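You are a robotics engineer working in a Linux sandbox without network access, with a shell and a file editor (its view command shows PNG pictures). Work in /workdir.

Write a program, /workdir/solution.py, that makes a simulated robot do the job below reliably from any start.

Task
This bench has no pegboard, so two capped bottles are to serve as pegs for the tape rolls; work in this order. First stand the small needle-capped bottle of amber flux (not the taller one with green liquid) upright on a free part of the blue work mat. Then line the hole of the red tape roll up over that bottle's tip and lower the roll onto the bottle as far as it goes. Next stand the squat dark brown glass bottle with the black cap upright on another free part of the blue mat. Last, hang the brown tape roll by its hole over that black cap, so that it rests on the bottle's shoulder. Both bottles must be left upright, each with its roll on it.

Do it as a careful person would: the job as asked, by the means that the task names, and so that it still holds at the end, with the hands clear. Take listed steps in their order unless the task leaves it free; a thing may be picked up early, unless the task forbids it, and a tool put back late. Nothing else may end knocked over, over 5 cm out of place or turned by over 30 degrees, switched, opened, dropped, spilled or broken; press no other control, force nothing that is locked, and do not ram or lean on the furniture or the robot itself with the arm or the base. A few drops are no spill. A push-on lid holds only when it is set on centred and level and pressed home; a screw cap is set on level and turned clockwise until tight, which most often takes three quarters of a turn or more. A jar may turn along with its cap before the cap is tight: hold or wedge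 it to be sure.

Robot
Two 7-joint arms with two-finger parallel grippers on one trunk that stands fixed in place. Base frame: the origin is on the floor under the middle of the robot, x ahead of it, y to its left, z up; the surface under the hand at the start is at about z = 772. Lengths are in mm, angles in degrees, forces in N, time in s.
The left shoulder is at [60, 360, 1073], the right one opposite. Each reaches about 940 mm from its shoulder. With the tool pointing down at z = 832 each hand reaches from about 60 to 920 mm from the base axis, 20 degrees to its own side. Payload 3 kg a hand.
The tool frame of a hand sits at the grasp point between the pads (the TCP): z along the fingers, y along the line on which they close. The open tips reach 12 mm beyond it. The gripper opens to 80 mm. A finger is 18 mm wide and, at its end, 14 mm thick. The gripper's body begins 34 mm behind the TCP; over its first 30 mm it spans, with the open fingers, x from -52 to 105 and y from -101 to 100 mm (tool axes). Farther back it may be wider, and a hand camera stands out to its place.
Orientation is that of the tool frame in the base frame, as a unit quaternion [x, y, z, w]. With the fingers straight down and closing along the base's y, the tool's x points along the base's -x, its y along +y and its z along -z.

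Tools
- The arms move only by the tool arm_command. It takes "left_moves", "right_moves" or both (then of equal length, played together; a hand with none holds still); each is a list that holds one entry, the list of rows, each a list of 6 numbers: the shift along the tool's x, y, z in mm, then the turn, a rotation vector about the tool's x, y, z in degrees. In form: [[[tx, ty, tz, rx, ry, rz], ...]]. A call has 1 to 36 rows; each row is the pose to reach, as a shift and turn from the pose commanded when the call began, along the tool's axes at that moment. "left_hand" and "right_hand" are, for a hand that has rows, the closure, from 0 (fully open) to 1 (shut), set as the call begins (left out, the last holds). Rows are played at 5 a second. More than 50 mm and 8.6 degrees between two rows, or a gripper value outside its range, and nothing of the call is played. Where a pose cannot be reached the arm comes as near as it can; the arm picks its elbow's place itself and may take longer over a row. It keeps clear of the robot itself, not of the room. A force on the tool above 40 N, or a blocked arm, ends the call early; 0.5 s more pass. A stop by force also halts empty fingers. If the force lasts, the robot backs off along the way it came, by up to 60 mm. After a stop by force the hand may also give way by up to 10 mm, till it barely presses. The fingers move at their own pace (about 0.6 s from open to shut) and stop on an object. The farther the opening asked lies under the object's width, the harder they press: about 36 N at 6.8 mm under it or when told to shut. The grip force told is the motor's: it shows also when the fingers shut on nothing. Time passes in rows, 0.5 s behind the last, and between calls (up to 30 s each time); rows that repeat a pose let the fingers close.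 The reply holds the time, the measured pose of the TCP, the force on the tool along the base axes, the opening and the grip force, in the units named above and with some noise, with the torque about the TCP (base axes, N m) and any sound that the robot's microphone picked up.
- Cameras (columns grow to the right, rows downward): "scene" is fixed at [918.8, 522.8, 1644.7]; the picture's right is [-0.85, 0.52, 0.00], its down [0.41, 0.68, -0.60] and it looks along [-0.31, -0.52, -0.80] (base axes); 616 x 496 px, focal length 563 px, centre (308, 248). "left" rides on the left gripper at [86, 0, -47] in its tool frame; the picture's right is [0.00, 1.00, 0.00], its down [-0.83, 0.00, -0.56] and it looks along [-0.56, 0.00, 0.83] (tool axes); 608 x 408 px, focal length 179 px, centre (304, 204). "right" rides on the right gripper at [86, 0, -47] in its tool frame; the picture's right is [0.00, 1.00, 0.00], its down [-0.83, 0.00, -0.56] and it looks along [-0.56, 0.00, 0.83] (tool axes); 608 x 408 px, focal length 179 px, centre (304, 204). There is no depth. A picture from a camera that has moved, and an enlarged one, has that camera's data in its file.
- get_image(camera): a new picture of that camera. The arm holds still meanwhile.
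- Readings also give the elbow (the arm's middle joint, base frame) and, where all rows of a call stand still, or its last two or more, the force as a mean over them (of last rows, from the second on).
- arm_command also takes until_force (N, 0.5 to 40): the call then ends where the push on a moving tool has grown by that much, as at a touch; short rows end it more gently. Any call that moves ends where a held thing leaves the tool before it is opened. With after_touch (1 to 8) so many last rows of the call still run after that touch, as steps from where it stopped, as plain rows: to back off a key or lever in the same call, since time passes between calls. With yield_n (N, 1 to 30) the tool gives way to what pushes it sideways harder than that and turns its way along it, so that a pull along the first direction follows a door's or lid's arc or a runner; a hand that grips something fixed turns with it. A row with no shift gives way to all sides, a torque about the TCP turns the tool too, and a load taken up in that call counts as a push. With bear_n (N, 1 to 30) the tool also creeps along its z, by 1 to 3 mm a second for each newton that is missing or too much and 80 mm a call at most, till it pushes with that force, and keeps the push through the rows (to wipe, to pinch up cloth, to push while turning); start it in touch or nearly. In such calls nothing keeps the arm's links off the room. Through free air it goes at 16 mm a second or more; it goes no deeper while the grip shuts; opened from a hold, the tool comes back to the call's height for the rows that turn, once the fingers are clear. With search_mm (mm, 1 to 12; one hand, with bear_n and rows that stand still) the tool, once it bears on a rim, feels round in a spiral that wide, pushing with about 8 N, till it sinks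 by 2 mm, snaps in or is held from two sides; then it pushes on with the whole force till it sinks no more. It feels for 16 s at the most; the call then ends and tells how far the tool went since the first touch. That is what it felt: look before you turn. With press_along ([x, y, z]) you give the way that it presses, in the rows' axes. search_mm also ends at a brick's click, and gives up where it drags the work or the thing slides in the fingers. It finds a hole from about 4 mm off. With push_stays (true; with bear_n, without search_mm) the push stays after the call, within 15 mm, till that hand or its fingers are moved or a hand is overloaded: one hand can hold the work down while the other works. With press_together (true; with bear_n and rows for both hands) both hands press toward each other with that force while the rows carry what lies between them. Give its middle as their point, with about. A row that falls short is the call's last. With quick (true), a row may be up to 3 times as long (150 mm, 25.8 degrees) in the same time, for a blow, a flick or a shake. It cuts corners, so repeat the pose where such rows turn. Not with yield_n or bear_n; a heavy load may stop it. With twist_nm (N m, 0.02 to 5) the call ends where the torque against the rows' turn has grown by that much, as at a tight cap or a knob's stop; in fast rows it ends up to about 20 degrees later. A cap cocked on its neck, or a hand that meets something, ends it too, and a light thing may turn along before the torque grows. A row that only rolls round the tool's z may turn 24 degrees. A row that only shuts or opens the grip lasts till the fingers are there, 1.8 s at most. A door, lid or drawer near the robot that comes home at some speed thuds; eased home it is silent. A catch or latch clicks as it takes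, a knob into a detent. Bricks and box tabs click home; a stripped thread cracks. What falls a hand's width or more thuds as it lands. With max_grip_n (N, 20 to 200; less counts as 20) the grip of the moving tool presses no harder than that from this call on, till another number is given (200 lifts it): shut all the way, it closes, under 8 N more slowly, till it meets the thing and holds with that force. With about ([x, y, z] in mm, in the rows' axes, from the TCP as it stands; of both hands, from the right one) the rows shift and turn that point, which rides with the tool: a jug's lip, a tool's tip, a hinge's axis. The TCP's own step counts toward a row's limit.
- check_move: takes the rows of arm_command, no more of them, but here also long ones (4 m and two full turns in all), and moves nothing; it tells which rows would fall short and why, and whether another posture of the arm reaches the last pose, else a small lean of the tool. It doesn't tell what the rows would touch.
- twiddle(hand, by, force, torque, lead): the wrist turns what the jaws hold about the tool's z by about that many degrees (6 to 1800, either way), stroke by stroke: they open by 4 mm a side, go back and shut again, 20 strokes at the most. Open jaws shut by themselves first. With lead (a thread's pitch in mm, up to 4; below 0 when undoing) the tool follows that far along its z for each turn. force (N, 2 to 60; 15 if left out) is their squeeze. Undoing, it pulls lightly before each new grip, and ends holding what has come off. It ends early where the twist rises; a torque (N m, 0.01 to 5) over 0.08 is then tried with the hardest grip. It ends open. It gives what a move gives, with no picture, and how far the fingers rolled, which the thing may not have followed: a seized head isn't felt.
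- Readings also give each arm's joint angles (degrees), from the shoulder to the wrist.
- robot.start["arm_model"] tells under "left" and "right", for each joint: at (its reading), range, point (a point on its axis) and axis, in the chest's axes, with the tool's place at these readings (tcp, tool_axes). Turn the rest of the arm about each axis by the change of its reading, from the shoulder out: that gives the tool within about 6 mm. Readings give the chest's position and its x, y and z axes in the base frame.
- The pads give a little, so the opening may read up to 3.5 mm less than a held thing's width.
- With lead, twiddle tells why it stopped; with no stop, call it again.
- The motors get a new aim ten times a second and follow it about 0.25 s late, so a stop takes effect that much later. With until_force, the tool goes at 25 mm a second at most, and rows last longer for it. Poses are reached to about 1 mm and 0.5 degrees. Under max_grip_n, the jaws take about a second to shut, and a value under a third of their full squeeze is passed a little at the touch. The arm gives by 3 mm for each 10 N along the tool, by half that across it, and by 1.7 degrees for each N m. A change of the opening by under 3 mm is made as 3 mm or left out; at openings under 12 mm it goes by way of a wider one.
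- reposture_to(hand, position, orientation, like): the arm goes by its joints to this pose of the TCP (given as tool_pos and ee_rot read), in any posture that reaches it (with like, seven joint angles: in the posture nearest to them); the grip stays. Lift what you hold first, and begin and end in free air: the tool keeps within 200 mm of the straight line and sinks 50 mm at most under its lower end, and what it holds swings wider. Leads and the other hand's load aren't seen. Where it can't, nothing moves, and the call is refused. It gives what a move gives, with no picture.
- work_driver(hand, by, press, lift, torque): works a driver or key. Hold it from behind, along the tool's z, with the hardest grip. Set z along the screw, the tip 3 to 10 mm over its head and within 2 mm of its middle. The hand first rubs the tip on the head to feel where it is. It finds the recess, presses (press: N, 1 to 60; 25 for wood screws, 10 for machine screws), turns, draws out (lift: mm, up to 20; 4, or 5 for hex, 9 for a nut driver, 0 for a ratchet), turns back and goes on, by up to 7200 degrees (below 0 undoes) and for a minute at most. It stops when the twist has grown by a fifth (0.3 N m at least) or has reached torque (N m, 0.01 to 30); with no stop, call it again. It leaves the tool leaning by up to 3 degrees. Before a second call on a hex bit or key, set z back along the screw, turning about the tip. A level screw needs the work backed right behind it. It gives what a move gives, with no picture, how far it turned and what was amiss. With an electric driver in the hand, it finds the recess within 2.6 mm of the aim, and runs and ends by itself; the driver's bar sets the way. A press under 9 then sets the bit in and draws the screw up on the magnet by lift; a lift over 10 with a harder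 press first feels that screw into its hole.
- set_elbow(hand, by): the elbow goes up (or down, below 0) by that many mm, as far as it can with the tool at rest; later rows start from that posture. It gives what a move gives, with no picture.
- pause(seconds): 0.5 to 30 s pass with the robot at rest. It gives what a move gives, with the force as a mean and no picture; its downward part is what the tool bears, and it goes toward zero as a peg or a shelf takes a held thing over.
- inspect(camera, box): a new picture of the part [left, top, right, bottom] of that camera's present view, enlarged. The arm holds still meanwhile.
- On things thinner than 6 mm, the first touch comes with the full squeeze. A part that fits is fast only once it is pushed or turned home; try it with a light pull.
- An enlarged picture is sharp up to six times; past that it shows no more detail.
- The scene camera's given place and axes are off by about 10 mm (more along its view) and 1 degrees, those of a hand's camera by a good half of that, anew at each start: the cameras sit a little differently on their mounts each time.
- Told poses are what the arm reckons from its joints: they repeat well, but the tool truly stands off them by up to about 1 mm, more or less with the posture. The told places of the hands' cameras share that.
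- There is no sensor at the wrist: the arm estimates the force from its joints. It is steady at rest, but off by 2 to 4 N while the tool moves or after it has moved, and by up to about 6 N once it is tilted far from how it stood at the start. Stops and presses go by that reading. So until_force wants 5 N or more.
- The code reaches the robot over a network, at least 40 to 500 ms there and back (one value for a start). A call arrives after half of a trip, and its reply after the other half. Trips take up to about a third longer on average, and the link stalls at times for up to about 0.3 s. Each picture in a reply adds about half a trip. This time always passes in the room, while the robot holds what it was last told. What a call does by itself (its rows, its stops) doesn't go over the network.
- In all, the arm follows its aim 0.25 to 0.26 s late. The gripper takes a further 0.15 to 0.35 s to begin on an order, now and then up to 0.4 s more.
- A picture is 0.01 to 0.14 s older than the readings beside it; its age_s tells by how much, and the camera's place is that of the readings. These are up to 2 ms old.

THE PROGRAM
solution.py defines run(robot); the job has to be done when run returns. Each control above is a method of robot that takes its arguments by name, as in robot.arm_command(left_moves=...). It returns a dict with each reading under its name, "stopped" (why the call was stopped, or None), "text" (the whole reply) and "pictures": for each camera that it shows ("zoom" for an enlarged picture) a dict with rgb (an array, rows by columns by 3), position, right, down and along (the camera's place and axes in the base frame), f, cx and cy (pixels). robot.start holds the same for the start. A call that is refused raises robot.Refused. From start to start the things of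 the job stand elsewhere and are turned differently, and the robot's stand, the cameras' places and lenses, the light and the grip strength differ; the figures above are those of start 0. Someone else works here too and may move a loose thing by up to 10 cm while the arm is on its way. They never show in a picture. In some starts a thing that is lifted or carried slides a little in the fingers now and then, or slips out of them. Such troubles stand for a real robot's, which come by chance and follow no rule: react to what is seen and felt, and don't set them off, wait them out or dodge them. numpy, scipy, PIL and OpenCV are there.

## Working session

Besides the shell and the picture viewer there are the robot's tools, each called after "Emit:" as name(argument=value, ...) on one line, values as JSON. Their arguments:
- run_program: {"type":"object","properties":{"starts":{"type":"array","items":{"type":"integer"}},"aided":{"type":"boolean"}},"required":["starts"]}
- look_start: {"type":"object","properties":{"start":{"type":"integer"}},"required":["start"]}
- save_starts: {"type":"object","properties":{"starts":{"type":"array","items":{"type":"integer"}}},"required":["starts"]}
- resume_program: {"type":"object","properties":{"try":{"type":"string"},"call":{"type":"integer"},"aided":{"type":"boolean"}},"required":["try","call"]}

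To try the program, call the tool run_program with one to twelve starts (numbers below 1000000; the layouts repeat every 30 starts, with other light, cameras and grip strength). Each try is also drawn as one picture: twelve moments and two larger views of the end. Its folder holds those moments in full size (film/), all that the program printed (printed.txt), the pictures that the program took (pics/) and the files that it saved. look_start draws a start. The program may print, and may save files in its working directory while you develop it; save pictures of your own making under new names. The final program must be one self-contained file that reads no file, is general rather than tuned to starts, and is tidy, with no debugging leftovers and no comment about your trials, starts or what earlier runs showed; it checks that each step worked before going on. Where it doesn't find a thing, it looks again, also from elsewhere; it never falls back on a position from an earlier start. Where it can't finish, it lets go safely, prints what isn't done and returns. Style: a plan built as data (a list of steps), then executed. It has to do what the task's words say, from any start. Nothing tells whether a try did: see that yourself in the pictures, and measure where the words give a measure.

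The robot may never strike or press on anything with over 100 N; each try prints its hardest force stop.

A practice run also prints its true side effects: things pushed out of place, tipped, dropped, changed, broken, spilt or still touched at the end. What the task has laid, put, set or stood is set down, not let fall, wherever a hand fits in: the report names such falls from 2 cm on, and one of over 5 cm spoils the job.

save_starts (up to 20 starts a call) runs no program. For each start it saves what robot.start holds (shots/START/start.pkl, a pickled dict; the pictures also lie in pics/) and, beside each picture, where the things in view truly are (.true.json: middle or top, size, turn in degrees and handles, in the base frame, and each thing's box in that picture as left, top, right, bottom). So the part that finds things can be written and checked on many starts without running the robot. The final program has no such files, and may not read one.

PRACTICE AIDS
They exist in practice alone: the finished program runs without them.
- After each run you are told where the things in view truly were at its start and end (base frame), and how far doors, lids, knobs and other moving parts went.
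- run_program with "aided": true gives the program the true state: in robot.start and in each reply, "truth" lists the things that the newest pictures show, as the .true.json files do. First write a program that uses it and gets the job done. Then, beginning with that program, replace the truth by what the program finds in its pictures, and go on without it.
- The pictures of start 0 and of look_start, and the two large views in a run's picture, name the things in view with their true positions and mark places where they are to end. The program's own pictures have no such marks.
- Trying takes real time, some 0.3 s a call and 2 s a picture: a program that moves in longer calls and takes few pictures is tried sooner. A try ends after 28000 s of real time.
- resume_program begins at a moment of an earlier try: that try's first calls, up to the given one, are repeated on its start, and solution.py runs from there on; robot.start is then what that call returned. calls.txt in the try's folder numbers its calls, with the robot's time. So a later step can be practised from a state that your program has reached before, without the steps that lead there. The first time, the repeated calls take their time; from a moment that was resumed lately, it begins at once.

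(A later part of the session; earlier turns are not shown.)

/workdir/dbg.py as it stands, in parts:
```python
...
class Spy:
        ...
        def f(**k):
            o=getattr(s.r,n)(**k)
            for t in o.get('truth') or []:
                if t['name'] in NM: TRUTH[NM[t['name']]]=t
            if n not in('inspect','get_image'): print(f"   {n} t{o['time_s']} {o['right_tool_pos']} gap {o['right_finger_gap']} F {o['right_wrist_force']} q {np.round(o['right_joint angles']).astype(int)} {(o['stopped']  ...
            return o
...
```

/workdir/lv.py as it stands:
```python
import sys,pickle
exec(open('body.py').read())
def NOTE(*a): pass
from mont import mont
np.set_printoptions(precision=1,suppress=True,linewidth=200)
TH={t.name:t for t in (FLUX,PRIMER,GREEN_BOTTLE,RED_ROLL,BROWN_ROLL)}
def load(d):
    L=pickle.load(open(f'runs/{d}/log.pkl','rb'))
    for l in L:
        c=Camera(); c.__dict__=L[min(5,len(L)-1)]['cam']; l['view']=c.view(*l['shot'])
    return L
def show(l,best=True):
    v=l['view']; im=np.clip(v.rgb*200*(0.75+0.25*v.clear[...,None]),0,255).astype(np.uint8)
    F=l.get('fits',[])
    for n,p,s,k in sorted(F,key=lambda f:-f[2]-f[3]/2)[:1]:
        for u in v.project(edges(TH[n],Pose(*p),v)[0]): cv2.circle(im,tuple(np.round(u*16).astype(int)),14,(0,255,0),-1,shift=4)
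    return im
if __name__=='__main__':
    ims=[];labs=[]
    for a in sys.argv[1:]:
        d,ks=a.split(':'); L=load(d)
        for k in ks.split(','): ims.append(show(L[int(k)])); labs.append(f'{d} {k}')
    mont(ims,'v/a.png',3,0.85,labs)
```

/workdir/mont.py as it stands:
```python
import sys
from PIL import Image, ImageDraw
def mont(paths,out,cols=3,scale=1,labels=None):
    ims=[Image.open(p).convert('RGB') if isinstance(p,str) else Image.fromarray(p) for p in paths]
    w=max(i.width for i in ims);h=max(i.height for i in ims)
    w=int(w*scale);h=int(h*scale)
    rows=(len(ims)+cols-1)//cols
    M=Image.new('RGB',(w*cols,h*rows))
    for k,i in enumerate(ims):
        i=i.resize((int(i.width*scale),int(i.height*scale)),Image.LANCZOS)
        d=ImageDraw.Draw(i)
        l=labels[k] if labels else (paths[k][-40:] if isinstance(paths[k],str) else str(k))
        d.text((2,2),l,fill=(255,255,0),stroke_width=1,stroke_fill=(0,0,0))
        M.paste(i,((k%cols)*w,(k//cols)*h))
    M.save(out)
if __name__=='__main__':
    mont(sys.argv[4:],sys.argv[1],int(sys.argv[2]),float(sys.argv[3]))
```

Emit:
run_program(starts=[2,3,4,6], aided=true)

```text
start 2: the program ran to its end; ended at 219 s after 123 calls; force stops 0; side effects: none; picture: runs/016_start2/film.png
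truly, at the start (base frame, mm): flux bottle middle [882.0, -90.0, 786.0], turned -115.0 degrees; silicone work mat middle [700.0, 100.0, 763.0], turned -90.0 degrees; double sided tape roll middle [310.0, -26.0, 769.0], turned 101.0 degrees; primer bottle middle [410.0, -200.0, 775.0], turned -90.0 degrees; heat tape roll middle [498.0, -93.0, 772.0], turned 58.0 degrees; magnet pin middle [722.0, 97.0, 776.0], turned -86.0 degrees; magnet pin middle [761.0, 125.0, 776.0], turned -86.0 degrees; phone mainboard middle [761.0, 98.0, 776.0], turned -86.0 degrees; magnet pin middle [759.0, 71.0, 776.0], turned -86.0 degrees; tweezer leg middle [713.0, 24.0, 767.0], turned to -0.0 degrees (shut 0.0, open 5.0); tweezers middle [709.0, 17.0, 767.0], turned -159.0 degrees; magnet pin middle [788.0, 73.0, 776.0], turned -86.0 degrees; magnet pin middle [799.0, 109.0, 776.0], turned -86.0 degrees; board holder plate middle [787.0, 93.0, 769.0], turned -105.0 degrees; needle cap middle [864.0, 27.0, 837.0], turned -90.0 degrees; antenna board middle [809.0, 148.0, 764.0], turned -86.0 degrees
truly, at the end (base frame, mm): flux bottle middle [633.0, 149.0, 787.0], turned 176.0 degrees; silicone work mat middle [700.0, 100.0, 763.0], turned -90.0 degrees; double sided tape roll middle [631.0, 149.0, 772.0], turned 173.0 degrees; primer bottle middle [600.0, 12.0, 778.0], turned -20.0 degrees; heat tape roll middle [600.0, 12.0, 794.0], turned 76.0 degrees; bottle cap middle [600.0, 12.0, 793.0], turned -20.0 degrees; needle cap middle [630.0, 149.0, 814.0], turned 176.0 degrees; opening card middle [680.0, -34.0, 764.0], turned -20.0 degrees; tweezer leg middle [713.0, 24.0, 767.0], turned to -0.0 degrees (shut 0.0, open 5.0); tweezers middle [709.0, 17.0, 767.0], turned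 -159.0 degrees; magnet pin middle [722.0, 97.0, 776.0], turned -86.0 degrees; magnet pin middle [759.0, 71.0, 776.0], turned -86.0 degrees; phone mainboard middle [761.0, 98.0, 776.0], turned -86.0 degrees; magnet pin middle [761.0, 125.0, 776.0], turned -86.0 degrees; toothbrush middle [746.0, -91.0, 772.0], turned -4.0 degrees; wiping tissue middle [789.0, -7.0, 775.0], its own corners [[762.0, 36.0, 776.0], [748.0, -28.0, 772.0], [810.0, -53.0, 772.0], [832.0, 12.0, 769.0]], 85% lying open
truly, parts that move: tweezer leg turns from 0 (shut) to 5 (open) degrees: -0 at the start, -0 to -0 on the way, -0 at the end; scroll wheel turns from 0 (shut) to 360 (open) degrees: 0 at the start, 0 to 0 on the way, 0 at the end; left mouse button slides from 0 (shut) to 1 (open) mm: -0 at the start, -0 to -0 on the way, -0 at the end; right mouse button slides from 0 (shut) to 1 (open) mm: -0 at the start, -0 to -0 on the way, -0 at the end; remover rod turns from 0 (shut) to 360 (open) degrees: 0 at the start, 0 to 0 on the way, 0 at the end; pgdn key slides from 0 (shut) to 2 (open) mm: -0 at the start, -0 to -0 on the way, -0 at the end; pgup key slides from 0 (shut) to 2 (open) mm: -0 at the start, -0 to -0 on the way, -0 at the end; right key slides from 0 (shut) to 2 (open) mm: -0 at the start, -0 to -0 on the way, -0 at the end
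0 34, 5 33, 10 34, 15 33, -5 33, -10 33, -12.5 33, -7.5 23, 149 down [0.4 0.3 1.1]
212 down [-0.1 -0.1 -1.2]
pics 36 real 534 [('flux bo', [633.0, 149.0, 787.0], 0), ('red rol', [631.0, 149.0, 772.0], 0), ('brown b', [600.0, 12.0, 778.0], 0), ('brown r', [600.0, 12.0, 794.0], 0)]

start 3: the program ran to its end; ended at 323 s after 208 calls; force stops 0; side effects: none; picture: runs/016_start3/film.png
truly, at the start (base frame, mm): flux bottle middle [882.0, -40.0, 786.0], turned -115.0 degrees; silicone work mat middle [700.0, 150.0, 763.0], turned -90.0 degrees; double sided tape roll middle [456.0, 74.0, 769.0], turned 98.0 degrees; primer bottle middle [410.0, -150.0, 775.0], turned -90.0 degrees; heat tape roll middle [458.0, -51.0, 772.0], turned 45.0 degrees; left mouse button middle [682.0, -239.0, 797.0], slid to -0.0 (shut 0.0, open 1.0); computer mouse middle [655.0, -227.0, 792.0], turned 4.0 degrees; right mouse button middle [680.0, -213.0, 797.0], slid to -0.0 (shut 0.0, open 1.0); bottle cap middle [410.0, -150.0, 790.0], turned -90.0 degrees; mouse pad middle [748.0, -254.0, 774.0], turned -89.0 degrees; magnet pin middle [722.0, 147.0, 776.0], turned -86.0 degrees; hot air hose middle [652.0, 410.0, 787.0]; magnet pin middle [761.0, 175.0, 776.0], turned -86.0 degrees; tweezer leg middle [713.0, 74.0, 767.0], turned to -0.0 degrees (shut 0.0, open 5.0); phone mainboard middle [761.0, 148.0, 776.0], turned -86.0 degrees; magnet pin middle [759.0, 121.0, 776.0], turned -86.0 degrees
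truly, at the end (base frame, mm): flux bottle middle [618.0, 129.0, 787.0], turned -176.0 degrees; silicone work mat middle [700.0, 150.0, 763.0], turned -90.0 degrees; double sided tape roll middle [616.0, 128.0, 772.0], turned 97.0 degrees; primer bottle middle [600.0, -13.0, 778.0], turned -58.0 degrees; heat tape roll middle [599.0, -13.0, 794.0], turned 54.0 degrees; bottle cap middle [600.0, -13.0, 793.0], turned -58.0 degrees; needle cap middle [614.0, 128.0, 814.0], turned -176.0 degrees; opening card middle [680.0, 16.0, 764.0], turned -20.0 degrees; tweezer leg middle [713.0, 74.0, 767.0], turned to -0.0 degrees (shut 0.0, open 5.0); tweezers middle [709.0, 68.0, 767.0], turned -159.0 degrees; toothbrush middle [746.0, -41.0, 772.0], turned -4.0 degrees; precision screwdriver middle [740.0, -58.0, 772.0], turned -4.0 degrees; magnet pin middle [722.0, 147.0, 776.0], turned -86.0 degrees; opened phone middle [785.0, 12.0, 771.0], turned -89.0 degrees; glue remover middle [754.0, -124.0, 788.0], turned 9.0 degrees; magnet pin middle [759.0, 121.0, 776.0], turned -86.0 degrees
truly, parts that move: left mouse button slides from 0 (shut) to 1 (open) mm: -0 at the start, -0 to -0 on the way, -0 at the end; right mouse button slides from 0 (shut) to 1 (open) mm: -0 at the start, -0 to -0 on the way, -0 at the end; tweezer leg turns from 0 (shut) to 5 (open) degrees: -0 at the start, -0 to -0 on the way, -0 at the end; remover rod turns from 0 (shut) to 360 (open) degrees: 0 at the start, 0 to 0 on the way, 0 at the end; pgdn key slides from 0 (shut) to 2 (open) mm: -0 at the start, -0 to -0 on the way, -0 at the end; pgup key slides from 0 (shut) to 2 (open) mm: -0 at the start, -0 to -0 on the way, -0 at the end; right key slides from 0 (shut) to 2 (open) mm: -0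 at the start, -0 to -0 on the way, -0 at the end; rshift key slides from 0 (shut) to 2 (open) mm: -0 at the start, -0 to -0 on the way, -0 at the end
0 32, 5 33, 10 32, 15 34, -5 32, -10 32, -12.5 24, 132 down [-0.6  0.7  1.4]
hang the red roll on the flux bottle: the red roll did not go over the top of the flux bottle
0 31, 5 31, 10 31, 15 31, -5 32, -10 31, -12.5 31, -7.5 32, -2.5 31, 2.5 23, 258 down [0.1 0.6 0.1]
315 down [-0.6  0.4 -1.6]
pics 57 real 845 [('flux bo', [618.0, 129.0, 787.0], 0), ('red rol', [616.0, 128.0, 772.0], 0), ('brown b', [600.0, -13.0, 778.0], 0), ('brown r', [599.0, -13.0, 794.0], 4)]

start 4: the program ran to its end; ended at 144 s after 89 calls; force stops 0; side effects: none; picture: runs/016_start4/film.png
truly, at the start (base frame, mm): flux bottle middle [882.0, -40.0, 786.0], turned -115.0 degrees; silicone work mat middle [700.0, 150.0, 763.0], turned -90.0 degrees; double sided tape roll middle [411.0, 201.0, 769.0], turned 132.0 degrees; primer bottle middle [410.0, -150.0, 775.0], turned -90.0 degrees; heat tape roll middle [446.0, 47.0, 772.0], turned 17.0 degrees; left mouse button middle [682.0, -239.0, 797.0], slid to -0.0 (shut 0.0, open 1.0); right mouse button middle [680.0, -213.0, 797.0], slid to -0.0 (shut 0.0, open 1.0); computer mouse middle [655.0, -227.0, 792.0], turned 4.0 degrees; mouse pad middle [748.0, -254.0, 774.0], turned -89.0 degrees; hot air hose middle [653.0, 409.0, 787.0]; glue remover middle [754.0, -124.0, 788.0], turned 9.0 degrees; phone back cover middle [803.0, -227.0, 781.0], turned -94.0 degrees; magnet pin middle [722.0, 147.0, 776.0], turned -86.0 degrees; precision screwdriver middle [740.0, -59.0, 772.0], turned -4.0 degrees; bottle cap middle [410.0, -150.0, 790.0], turned -90.0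 degrees; remover rod middle [842.0, -110.0, 789.0], turned to 0.0 degrees (shut 0.0, open 360.0)
truly, at the end (base frame, mm): flux bottle middle [619.0, 128.0, 787.0], turned -164.0 degrees; silicone work mat middle [700.0, 150.0, 763.0], turned -90.0 degrees; double sided tape roll middle [367.0, 279.0, 769.0], turned 130.0 degrees; primer bottle middle [410.0, -150.0, 775.0], turned -90.0 degrees; heat tape roll middle [446.0, 47.0, 772.0], turned 17.0 degrees; black cable offcut middle [551.0, 527.0, 762.0]; spare phone plug middle [498.0, 645.0, 763.0], turned 0.0 degrees; spare charging lead middle [577.0, 563.0, 764.0]; teal cable offcut middle [587.0, 585.0, 763.0]
truly, parts that move: left mouse button slides from 0 (shut) to 1 (open) mm: -0 at the start, -0 to -0 on the way, -0 at the end; right mouse button slides from 0 (shut) to 1 (open) mm: -0 at the start, -0 to -0 on the way, -0 at the end; remover rod turns from 0 (shut) to 360 (open) degrees: 0 at the start, 0 to 0 on the way, 0 at the end; tweezer leg turns from 0 (shut) to 5 (open) degrees: -0 at the start, -0 to -0 on the way, -0 at the end; pgdn key slides from 0 (shut) to 2 (open) mm: -0 at the start, -0 to -0 on the way, -0 at the end; pgup key slides from 0 (shut) to 2 (open) mm: -0 at the start, -0 to -0 on the way, -0 at the end; right key slides from 0 (shut) to 2 (open) mm: -0 at the start, -0 to -0 on the way, -0 at the end; rshift key slides from 0 (shut) to 2 (open) mm: -0 at the start, -0 to -0 on the way, -0 at the end
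hang the red roll on the flux bottle: a move was refused: it found no way there; nothing moved
hang the red roll on the flux bottle: a move was refused: it found no way there; nothing moved
hang the red roll on the flux bottle: a move was refused: it found no way there; nothing moved
hang the red roll on the flux bottle: a move was refused: it found no way there; nothing moved
hang the red roll on the flux bottle: a move was refused: it found no way there; nothing moved
hang the red roll on the flux bottle: a move was refused: it found no way there; nothing moved
hang the red roll on the flux bottle: a move was refused: it found no way there; nothing moved
not done: hang the red roll on the flux bottle
not done: stand the brown bottle on the mat
not done: hang the brown roll on the brown bottle
pics 35 real 294 [('flux bo', [619.0, 128.0, 787.0], 0), ('red rol', [367.0, 279.0, 769.0], 0), ('brown b', [410.0, -150.0, 775.0], 0), ('brown r', [446.0, 47.0, 772.0], 0)]

start 6: the program ran to its end; ended at 213 s after 132 calls; force stops 0; side effects: none; picture: runs/016_start6/film.png
truly, at the start (base frame, mm): flux bottle middle [882.0, -90.0, 786.0], turned -115.0 degrees; silicone work mat middle [700.0, 100.0, 763.0], turned -90.0 degrees; double sided tape roll middle [392.0, 94.0, 769.0], turned -47.0 degrees; primer bottle middle [410.0, -200.0, 775.0], turned -90.0 degrees; heat tape roll middle [482.0, -107.0, 772.0], turned 111.0 degrees; computer mouse middle [655.0, -277.0, 792.0], turned 4.0 degrees; left mouse button middle [682.0, -289.0, 797.0], slid to -0.0 (shut 0.0, open 1.0); right mouse button middle [680.0, -263.0, 797.0], slid to -0.0 (shut 0.0, open 1.0); bottle cap middle [410.0, -200.0, 790.0], turned -90.0 degrees; mouse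 pad middle [748.0, -304.0, 774.0], turned -89.0 degrees; glue remover middle [754.0, -174.0, 788.0], turned 9.0 degrees; phone back cover middle [803.0, -277.0, 781.0], turned -94.0 degrees; precision screwdriver middle [740.0, -108.0, 772.0], turned -3.0 degrees; toothbrush middle [746.0, -91.0, 772.0], turned -4.0 degrees; slim screwdriver middle [786.0, -129.0, 764.0], turned 0.0 degrees; opening card middle [680.0, -34.0, 764.0], turned -20.0 degrees
truly, at the end (base frame, mm): flux bottle middle [630.0, 142.0, 787.0], turned -170.0 degrees; silicone work mat middle [700.0, 100.0, 763.0], turned -90.0 degrees; double sided tape roll middle [628.0, 141.0, 772.0], turned -23.0 degrees; primer bottle middle [598.0, 6.0, 778.0], turned -25.0 degrees; heat tape roll middle [599.0, 6.0, 794.0], turned 133.0 degrees; bottle cap middle [598.0, 6.0, 793.0], turned -25.0 degrees; needle cap middle [627.0, 141.0, 814.0], turned -170.0 degrees; opening card middle [680.0, -34.0, 764.0], turned -20.0 degrees; tweezer leg middle [713.0, 24.0, 767.0], turned to -0.0 degrees (shut 0.0, open 5.0); tweezers middle [709.0, 18.0, 767.0], turned -159.0 degrees; magnet pin middle [722.0, 97.0, 776.0], turned -86.0 degrees; magnet pin middle [759.0, 71.0, 776.0], turned -86.0 degrees; phone mainboard middle [761.0, 98.0, 776.0], turned -86.0 degrees; toothbrush middle [746.0, -91.0, 772.0], turned -4.0 degrees; magnet pin middle [761.0, 125.0, 776.0], turned -86.0 degrees; wiping tissue middle [788.0, -7.0, 775.0], its own corners [[762.0, 36.0, 776.0], [748.0, -28.0, 772.0], [810.0, -52.0, 772.0], [832.0, 13.0, 769.0]], 86% lying open
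truly, parts that move: left mouse button slides from 0 (shut) to 1 (open) mm: -0 at the start, -0 to -0 on the way, -0 at the end; right mouse button slides from 0 (shut) to 1 (open) mm: -0 at the start, -0 to -0 on the way, -0 at the end; tweezer leg turns from 0 (shut) to 5 (open) degrees: -0 at the start, -0 to -0 on the way, -0 at the end; remover rod turns from 0 (shut) to 360 (open) degrees: 0 at the start, 0 to 0 on the way, 0 at the end; pgdn key slides from 0 (shut) to 2 (open) mm: -0 at the start, -0 to -0 on the way, -0 at the end; pgup key slides from 0 (shut) to 2 (open) mm: -0 at the start, -0 to -0 on the way, -0 at the end; right key slides from 0 (shut) to 2 (open) mm: -0 at the start, -0 to -0 on the way, -0 at the end; rshift key slides from 0 (shut) to 2 (open) mm: -0 at the start, -0 to -0 on the way, -0 at the end
0 34, 5 33, 10 34, 15 33, -5 34, -10 34, -12.5 32, -7.5 33, -2.5 33, 2.5 34, 7.5 23, 150 down [ 0.2 -0.   1.8]
207 down [-0.2  0.3 -0.5]
pics 36 real 515 [('flux bo', [630.0, 142.0, 787.0], 0), ('red rol', [628.0, 141.0, 772.0], 0), ('brown b', [598.0, 6.0, 778.0], 0), ('brown r', [599.0, 6.0, 794.0], 0)]
```

```bash
cd /workdir
for s in 2 3 6; do python3 - $s <<'E'
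import sys,re,pickle,numpy as np
s=sys.argv[1]; L=pickle.load(open(f'runs/016_start{s}/log.pkl','rb'))
out=[]
for l in open(f'runs/016_start{s}/dbg.txt'):
    m=re.match(r'(\d+) \[(\d+)\] h(\S+) l(\S+) thread (\S+) \[(.*)\]',l)
    if m:
        k=int(m[2]); T=L[k]['truth']; f,r=T['flux bottle'],T['red roll']; tw=float(m[5]); c=np.array(m[6].split(),float); y=np.radians(f['yaw'])
        if tw==0: out.append(f"\n s{s} yaw {f['yaw']} head {m[3]} rolltilt {r['tilt']} "+str([ (n[:3],np.round(p[0]-T[n]['centre'],1).tolist()) for j in (k-1,k) for n,p,_,_ in L[j]['fits'][:1]])+'\n')
        out.append(f"ph{(r['yaw']+tw-f['yaw']+15)%30-15:.0f}({c[0]*np.cos(y)+c[1]*np.sin(y):.1f},{-c[0]*np.sin(y)+c[1]*np.cos(y):.1f}){c[2]:.1f} ")
print(''.join(out))
E
done; grep -h "floor" runs/016_start*/dbg.txt | cut -d' ' -f6 | cut -c1-5 | tr '\n' ' '; grep -v "^   " runs/016_start3/dbg.txt | cut -c1-125 | awk '$1>131 && $1<165'; grep -v "^   " runs/016_start4/dbg.txt | cut -c1-125 | awk '$1>75 && $1<110'; grep "^   " runs/016_start4/dbg.txt | awk '{t=substr($2,2)+0} t>80 && t<112' | cut -c1-130;  grep -h "gap 1[5-9]\|gap 2[0-3]" runs/016_start*/dbg.txt | awk '{print $7}' | uniq | tr '\n' ' '
```

```text
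 s2 yaw 176.0 head -4 rolltilt 0 [('flu', [0.8, 0.3, -2.1]), ('red', [-0.9, 0.3, -1.6])]
ph4(0.3,-0.1)33.8 ph9(-0.2,0.3)33.5 ph14(-0.1,-0.1)33.7 ph-11(0.7,-0.4)33.4 ph-1(0.3,-0.6)33.5 ph-6(-0.3,-0.5)33.3 ph-8(0.3,-0.9)32.7 ph-4(-0.0,0.1)23.4 

 s3 yaw -170.0 head -19 rolltilt 0 [('flu', [-1.0, 1.8, 0.5]), ('red', [0.2, 0.8, 0.9])]
ph7(-0.3,0.2)32.3 ph12(-0.4,-0.5)33.0 ph-13(-0.5,-0.3)32.3 ph-8(-0.5,0.5)33.6 ph2(-0.5,-0.1)31.6 ph-3(-0.5,-0.4)32.1 ph-6(0.0,-0.3)23.6 
 s3 yaw -175.0 head -18 rolltilt 1 [('flu', [-1.2, 1.4, 0.7]), ('red', [-0.4, 0.4, 0.2])]
ph-1(-0.8,-0.4)31.4 ph4(-1.0,-0.2)31.2 ph9(-1.1,-0.6)31.3 ph14(-0.2,-0.5)31.3 ph-6(-0.5,-0.8)32.5 ph-11(-0.5,-0.4)31.1 ph-14(-1.0,-0.6)31.2 ph-8(-0.1,-0.1)32.5 ph-4(-0.7,-0.1)31.2 ph2(0.1,0.1)23.4 

 s6 yaw -168.0 head -19 rolltilt 1 [('flu', [0.8, -0.9, 2.7]), ('red', [1.4, -2.0, 2.8])]
ph-12(-0.1,0.3)34.1 ph-7(-1.1,-0.4)32.7 ph-2(-0.2,-0.9)33.9 ph3(-1.0,0.2)32.7 ph13(-0.1,-0.6)34.0 ph8(-0.2,-0.8)33.7 ph6(-0.8,-0.2)31.8 ph10(-0.6,-0.5)32.7 ph-14(-1.0,-0.2)32.5 ph-10(-0.4,-0.5)34.0 ph-4(-0.4,-0.5)23.0 
759.9 761.3 761.7 763.2 764.0 761.6 763.4 763.8 132 [17] h-31 l36 down [-0.6  0.7  1.4]
136 [18] h-31 l36 fit red roll [617.8 128.1 773. ] tilt 9.8 sup 0.89 like 0.95 err [0.8 0.1 1. ] ttilt 0
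136 [19] h-31 l36 fit flux bottle [619.2 129.9 794. ] tilt 2.3 sup 0.54 like 0.50 err [0.2 2.9 7. ] ttilt 0
136 [19] h-31 l36 step hang the red roll on the flux bottle
136 [19] h-31 l36 grasp 0.3 [616.6 128.8 780.9] -18.705965548880606 35
140 [20] h-19 l35 fit red roll [618.7 127.3 770.8] tilt 10.8 sup 0.61 like 0.58 err [ 1.7 -0.7 -1.2] ttilt 0
142 [21] h-19 l35 fit red roll [617.5 128.5 773.2] tilt 7.3 sup 0.86 like 0.95 err [0.5 0.5 1.2] ttilt 0
146 [22] h-19 l35 fit red roll [617.3 128.6 772.6] tilt 1.9 sup 0.65 like 0.43 err [0.3 0.6 0.6] ttilt 0
148 [22] h-19 l35 carry [619.2 129.9 761.8] 0.3029725079246534 0 [575.8 144.7 868.3 -18.8  33.1]
152 [23] h-19 l33 fit red roll [576.4 144.6 867.7] tilt 1.9 sup 0.91 like 0.64 err [0.4 0.6 0.7] ttilt 2
152 [24] h-19 l33 fit flux bottle [618.4 129.7 788.2] tilt 2.1 sup 0.69 like 0.80 err [-0.6  1.7  1.2] ttilt 0
153 [25] h-19 l35 fit red roll [615.7 128.9 866.8] tilt 0.5 sup 0.90 like 0.68 err [-0.3  0.9  0.8] ttilt 1
162 [25] h10 l15 carry [596.  264.  761.8] 8.002989793574306 0 [558.3 237.6 803.4  34.3  35.3]
78 [11] h-34 l44 fit flux bottle [620.4 129.7 785.8] tilt 0.1 sup 0.72 like 0.82 err [ 1.4  1.7 -1.2] ttilt 0
78 [11] h-34 l44 step hang the red roll on the flux bottle
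78 [11] h-34 l44 grasp 0.75 [413.3 201.3 782. ] -17.17769983087623 35
82 [12] h-17 l35 fit red roll [412.1 203.  769.8] tilt 0.5 sup 0.96 like 0.95 err [1.1 2.  0.8] ttilt 0
84 [13] h-17 l35 fit red roll [399.8 190.7 769.9] tilt 0.5 sup 0.01 like 0.00 err [ 23.8 -73.3   0.9] ttilt 0
84 [13] h-17 l35 grasp 0.75 [412.  203.  777.8] -17.003894621069342 35
89 [14] h-17 l35 fit red roll [398.9 191.2 769.6] tilt 0.5 sup 0.01 like 0.00 err [ 31.9 -87.8   0.6] ttilt 0
89 [16] h-17 l35 fit red roll [368.1 281.2 770. ] tilt 0.6 sup 0.95 like 0.97 err [1.1 2.2 1. ] ttilt 0
89 [16] h-17 l35 grasp 0.3 [368.1 281.1 778. ] 4.342019702630537 35
97 [17] h-17 l35 fit red roll [367.5 281.2 769.8] tilt 0.7 sup 0.93 like 0.96 err [0.5 2.2 0.8] ttilt 0
97 [18] h-17 l35 fit flux bottle [616.9 131.7 789.9] tilt 1.0 sup 0.54 like 0.32 err [-2.1  3.7  2.9] ttilt 0
97 [20] h-17 l35 fit flux bottle [616.3 132.1 790.6] tilt 0.9 sup 0.55 like 0.32 err [-2.7  4.1  3.6] ttilt 0
97 [21] h-17 l35 fit flux bottle [637.  124.4 773. ] tilt 91.6 sup 0.20 like 0.46 err [ 18.   -3.6 -14. ] ttilt 0
97 [21] h-17 l35 fit flux bottle [636.3 124.9 774.4] tilt 89.8 sup 0.22 like 0.47 err [ 17.3  -3.1 -12.6] ttilt 0
97 [21] h-17 l35 fit flux bottle [635.4 125.2 774. ] tilt 84.8 sup 0.26 like 0.39 err [ 16.4  -2.8 -13. ] ttilt 0
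104 [22] h-19 l30 fit flux bottle [621.  130.5 784.9] tilt 0.7 sup 0.76 like 0.80 err [ 2.   2.5 -2.1] ttilt 0
104 [22] h-19 l30 step hang the red roll on the flux bottle
104 [22] h-19 l30 grasp 0.3 [367.5 281.1 777.8] 4.386708284709641 35
   arm_command t80.8 [527.3, 188.0, 945.9] gap 41.6 F [1.5, -0.9, -2.2] q [ 54  41   6  82 -52  71 -62]  
   reposture_to t82.3 [314.0, 231.4, 929.3] gap 41.6 F [0.9, -1.3, -1.2] q [ 73  28   2 104 -43  58 -62]  
   arm_command t84.2 [380.0, 213.5, 827.1] gap 79.6 F [1.8, -1.0, -1.0] q [ 68  39  -1 102 -49  48 -59]  
   arm_command t86.2 [355.1, 221.5, 864.2] gap 79.6 F [2.2, -3.5, -1.3] q [ 70  34   0 103 -47  52 -60]  
   arm_command t87.8 [326.3, 230.1, 944.9] gap 79.6 F [0.9, -2.8, -2.9] q [ 71  27   3 103 -43  60 -63]  
   reposture_to t88.7 [313.8, 233.1, 925.0] gap 79.6 F [0.6, -1.7, -0.6] q [ 71  28   4 103 -44  59 -61]  
   arm_command t92.3 [313.7, 233.1, 925.2] gap 79.6 F [0.5, -1.6, -0.6] q [ 71  28   4 103 -44  59 -61]  
   arm_command t94.4 [312.9, 233.3, 925.3] gap 71.6 F [0.6, -1.1, -1.4] q [ 71  28   4 103 -44  59 -61]  
   arm_command t97.2 [274.3, 244.5, 982.5] gap 71.6 F [2.0, -2.5, -1.8] q [ 51  28  33 100 -52  73 -57]  
   reposture_to t104.0 [516.3, 165.5, 944.4] gap 71.6 F [-1.2, -1.4, -0.1] q [ 53  30   1  98 -40  50 -81]  
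   arm_command t106.8 [516.2, 165.4, 944.3] gap 71.6 F [0.0, -1.7, -1.6] q [ 53  30   1  98 -40  49 -81]  
   arm_command t108.4 [516.2, 165.3, 944.3] gap 71.6 F [0.0, -1.7, -1.5] q [ 53  30   1  98 -40  49 -81]  
   arm_command t110.5 [482.7, 176.3, 1006.0] gap 71.6 F [1.8, -1.3, -0.4] q [ 55  24   4  98 -38  56 -82]  
16.8 17.4 17.2 16.6 16.7 
```

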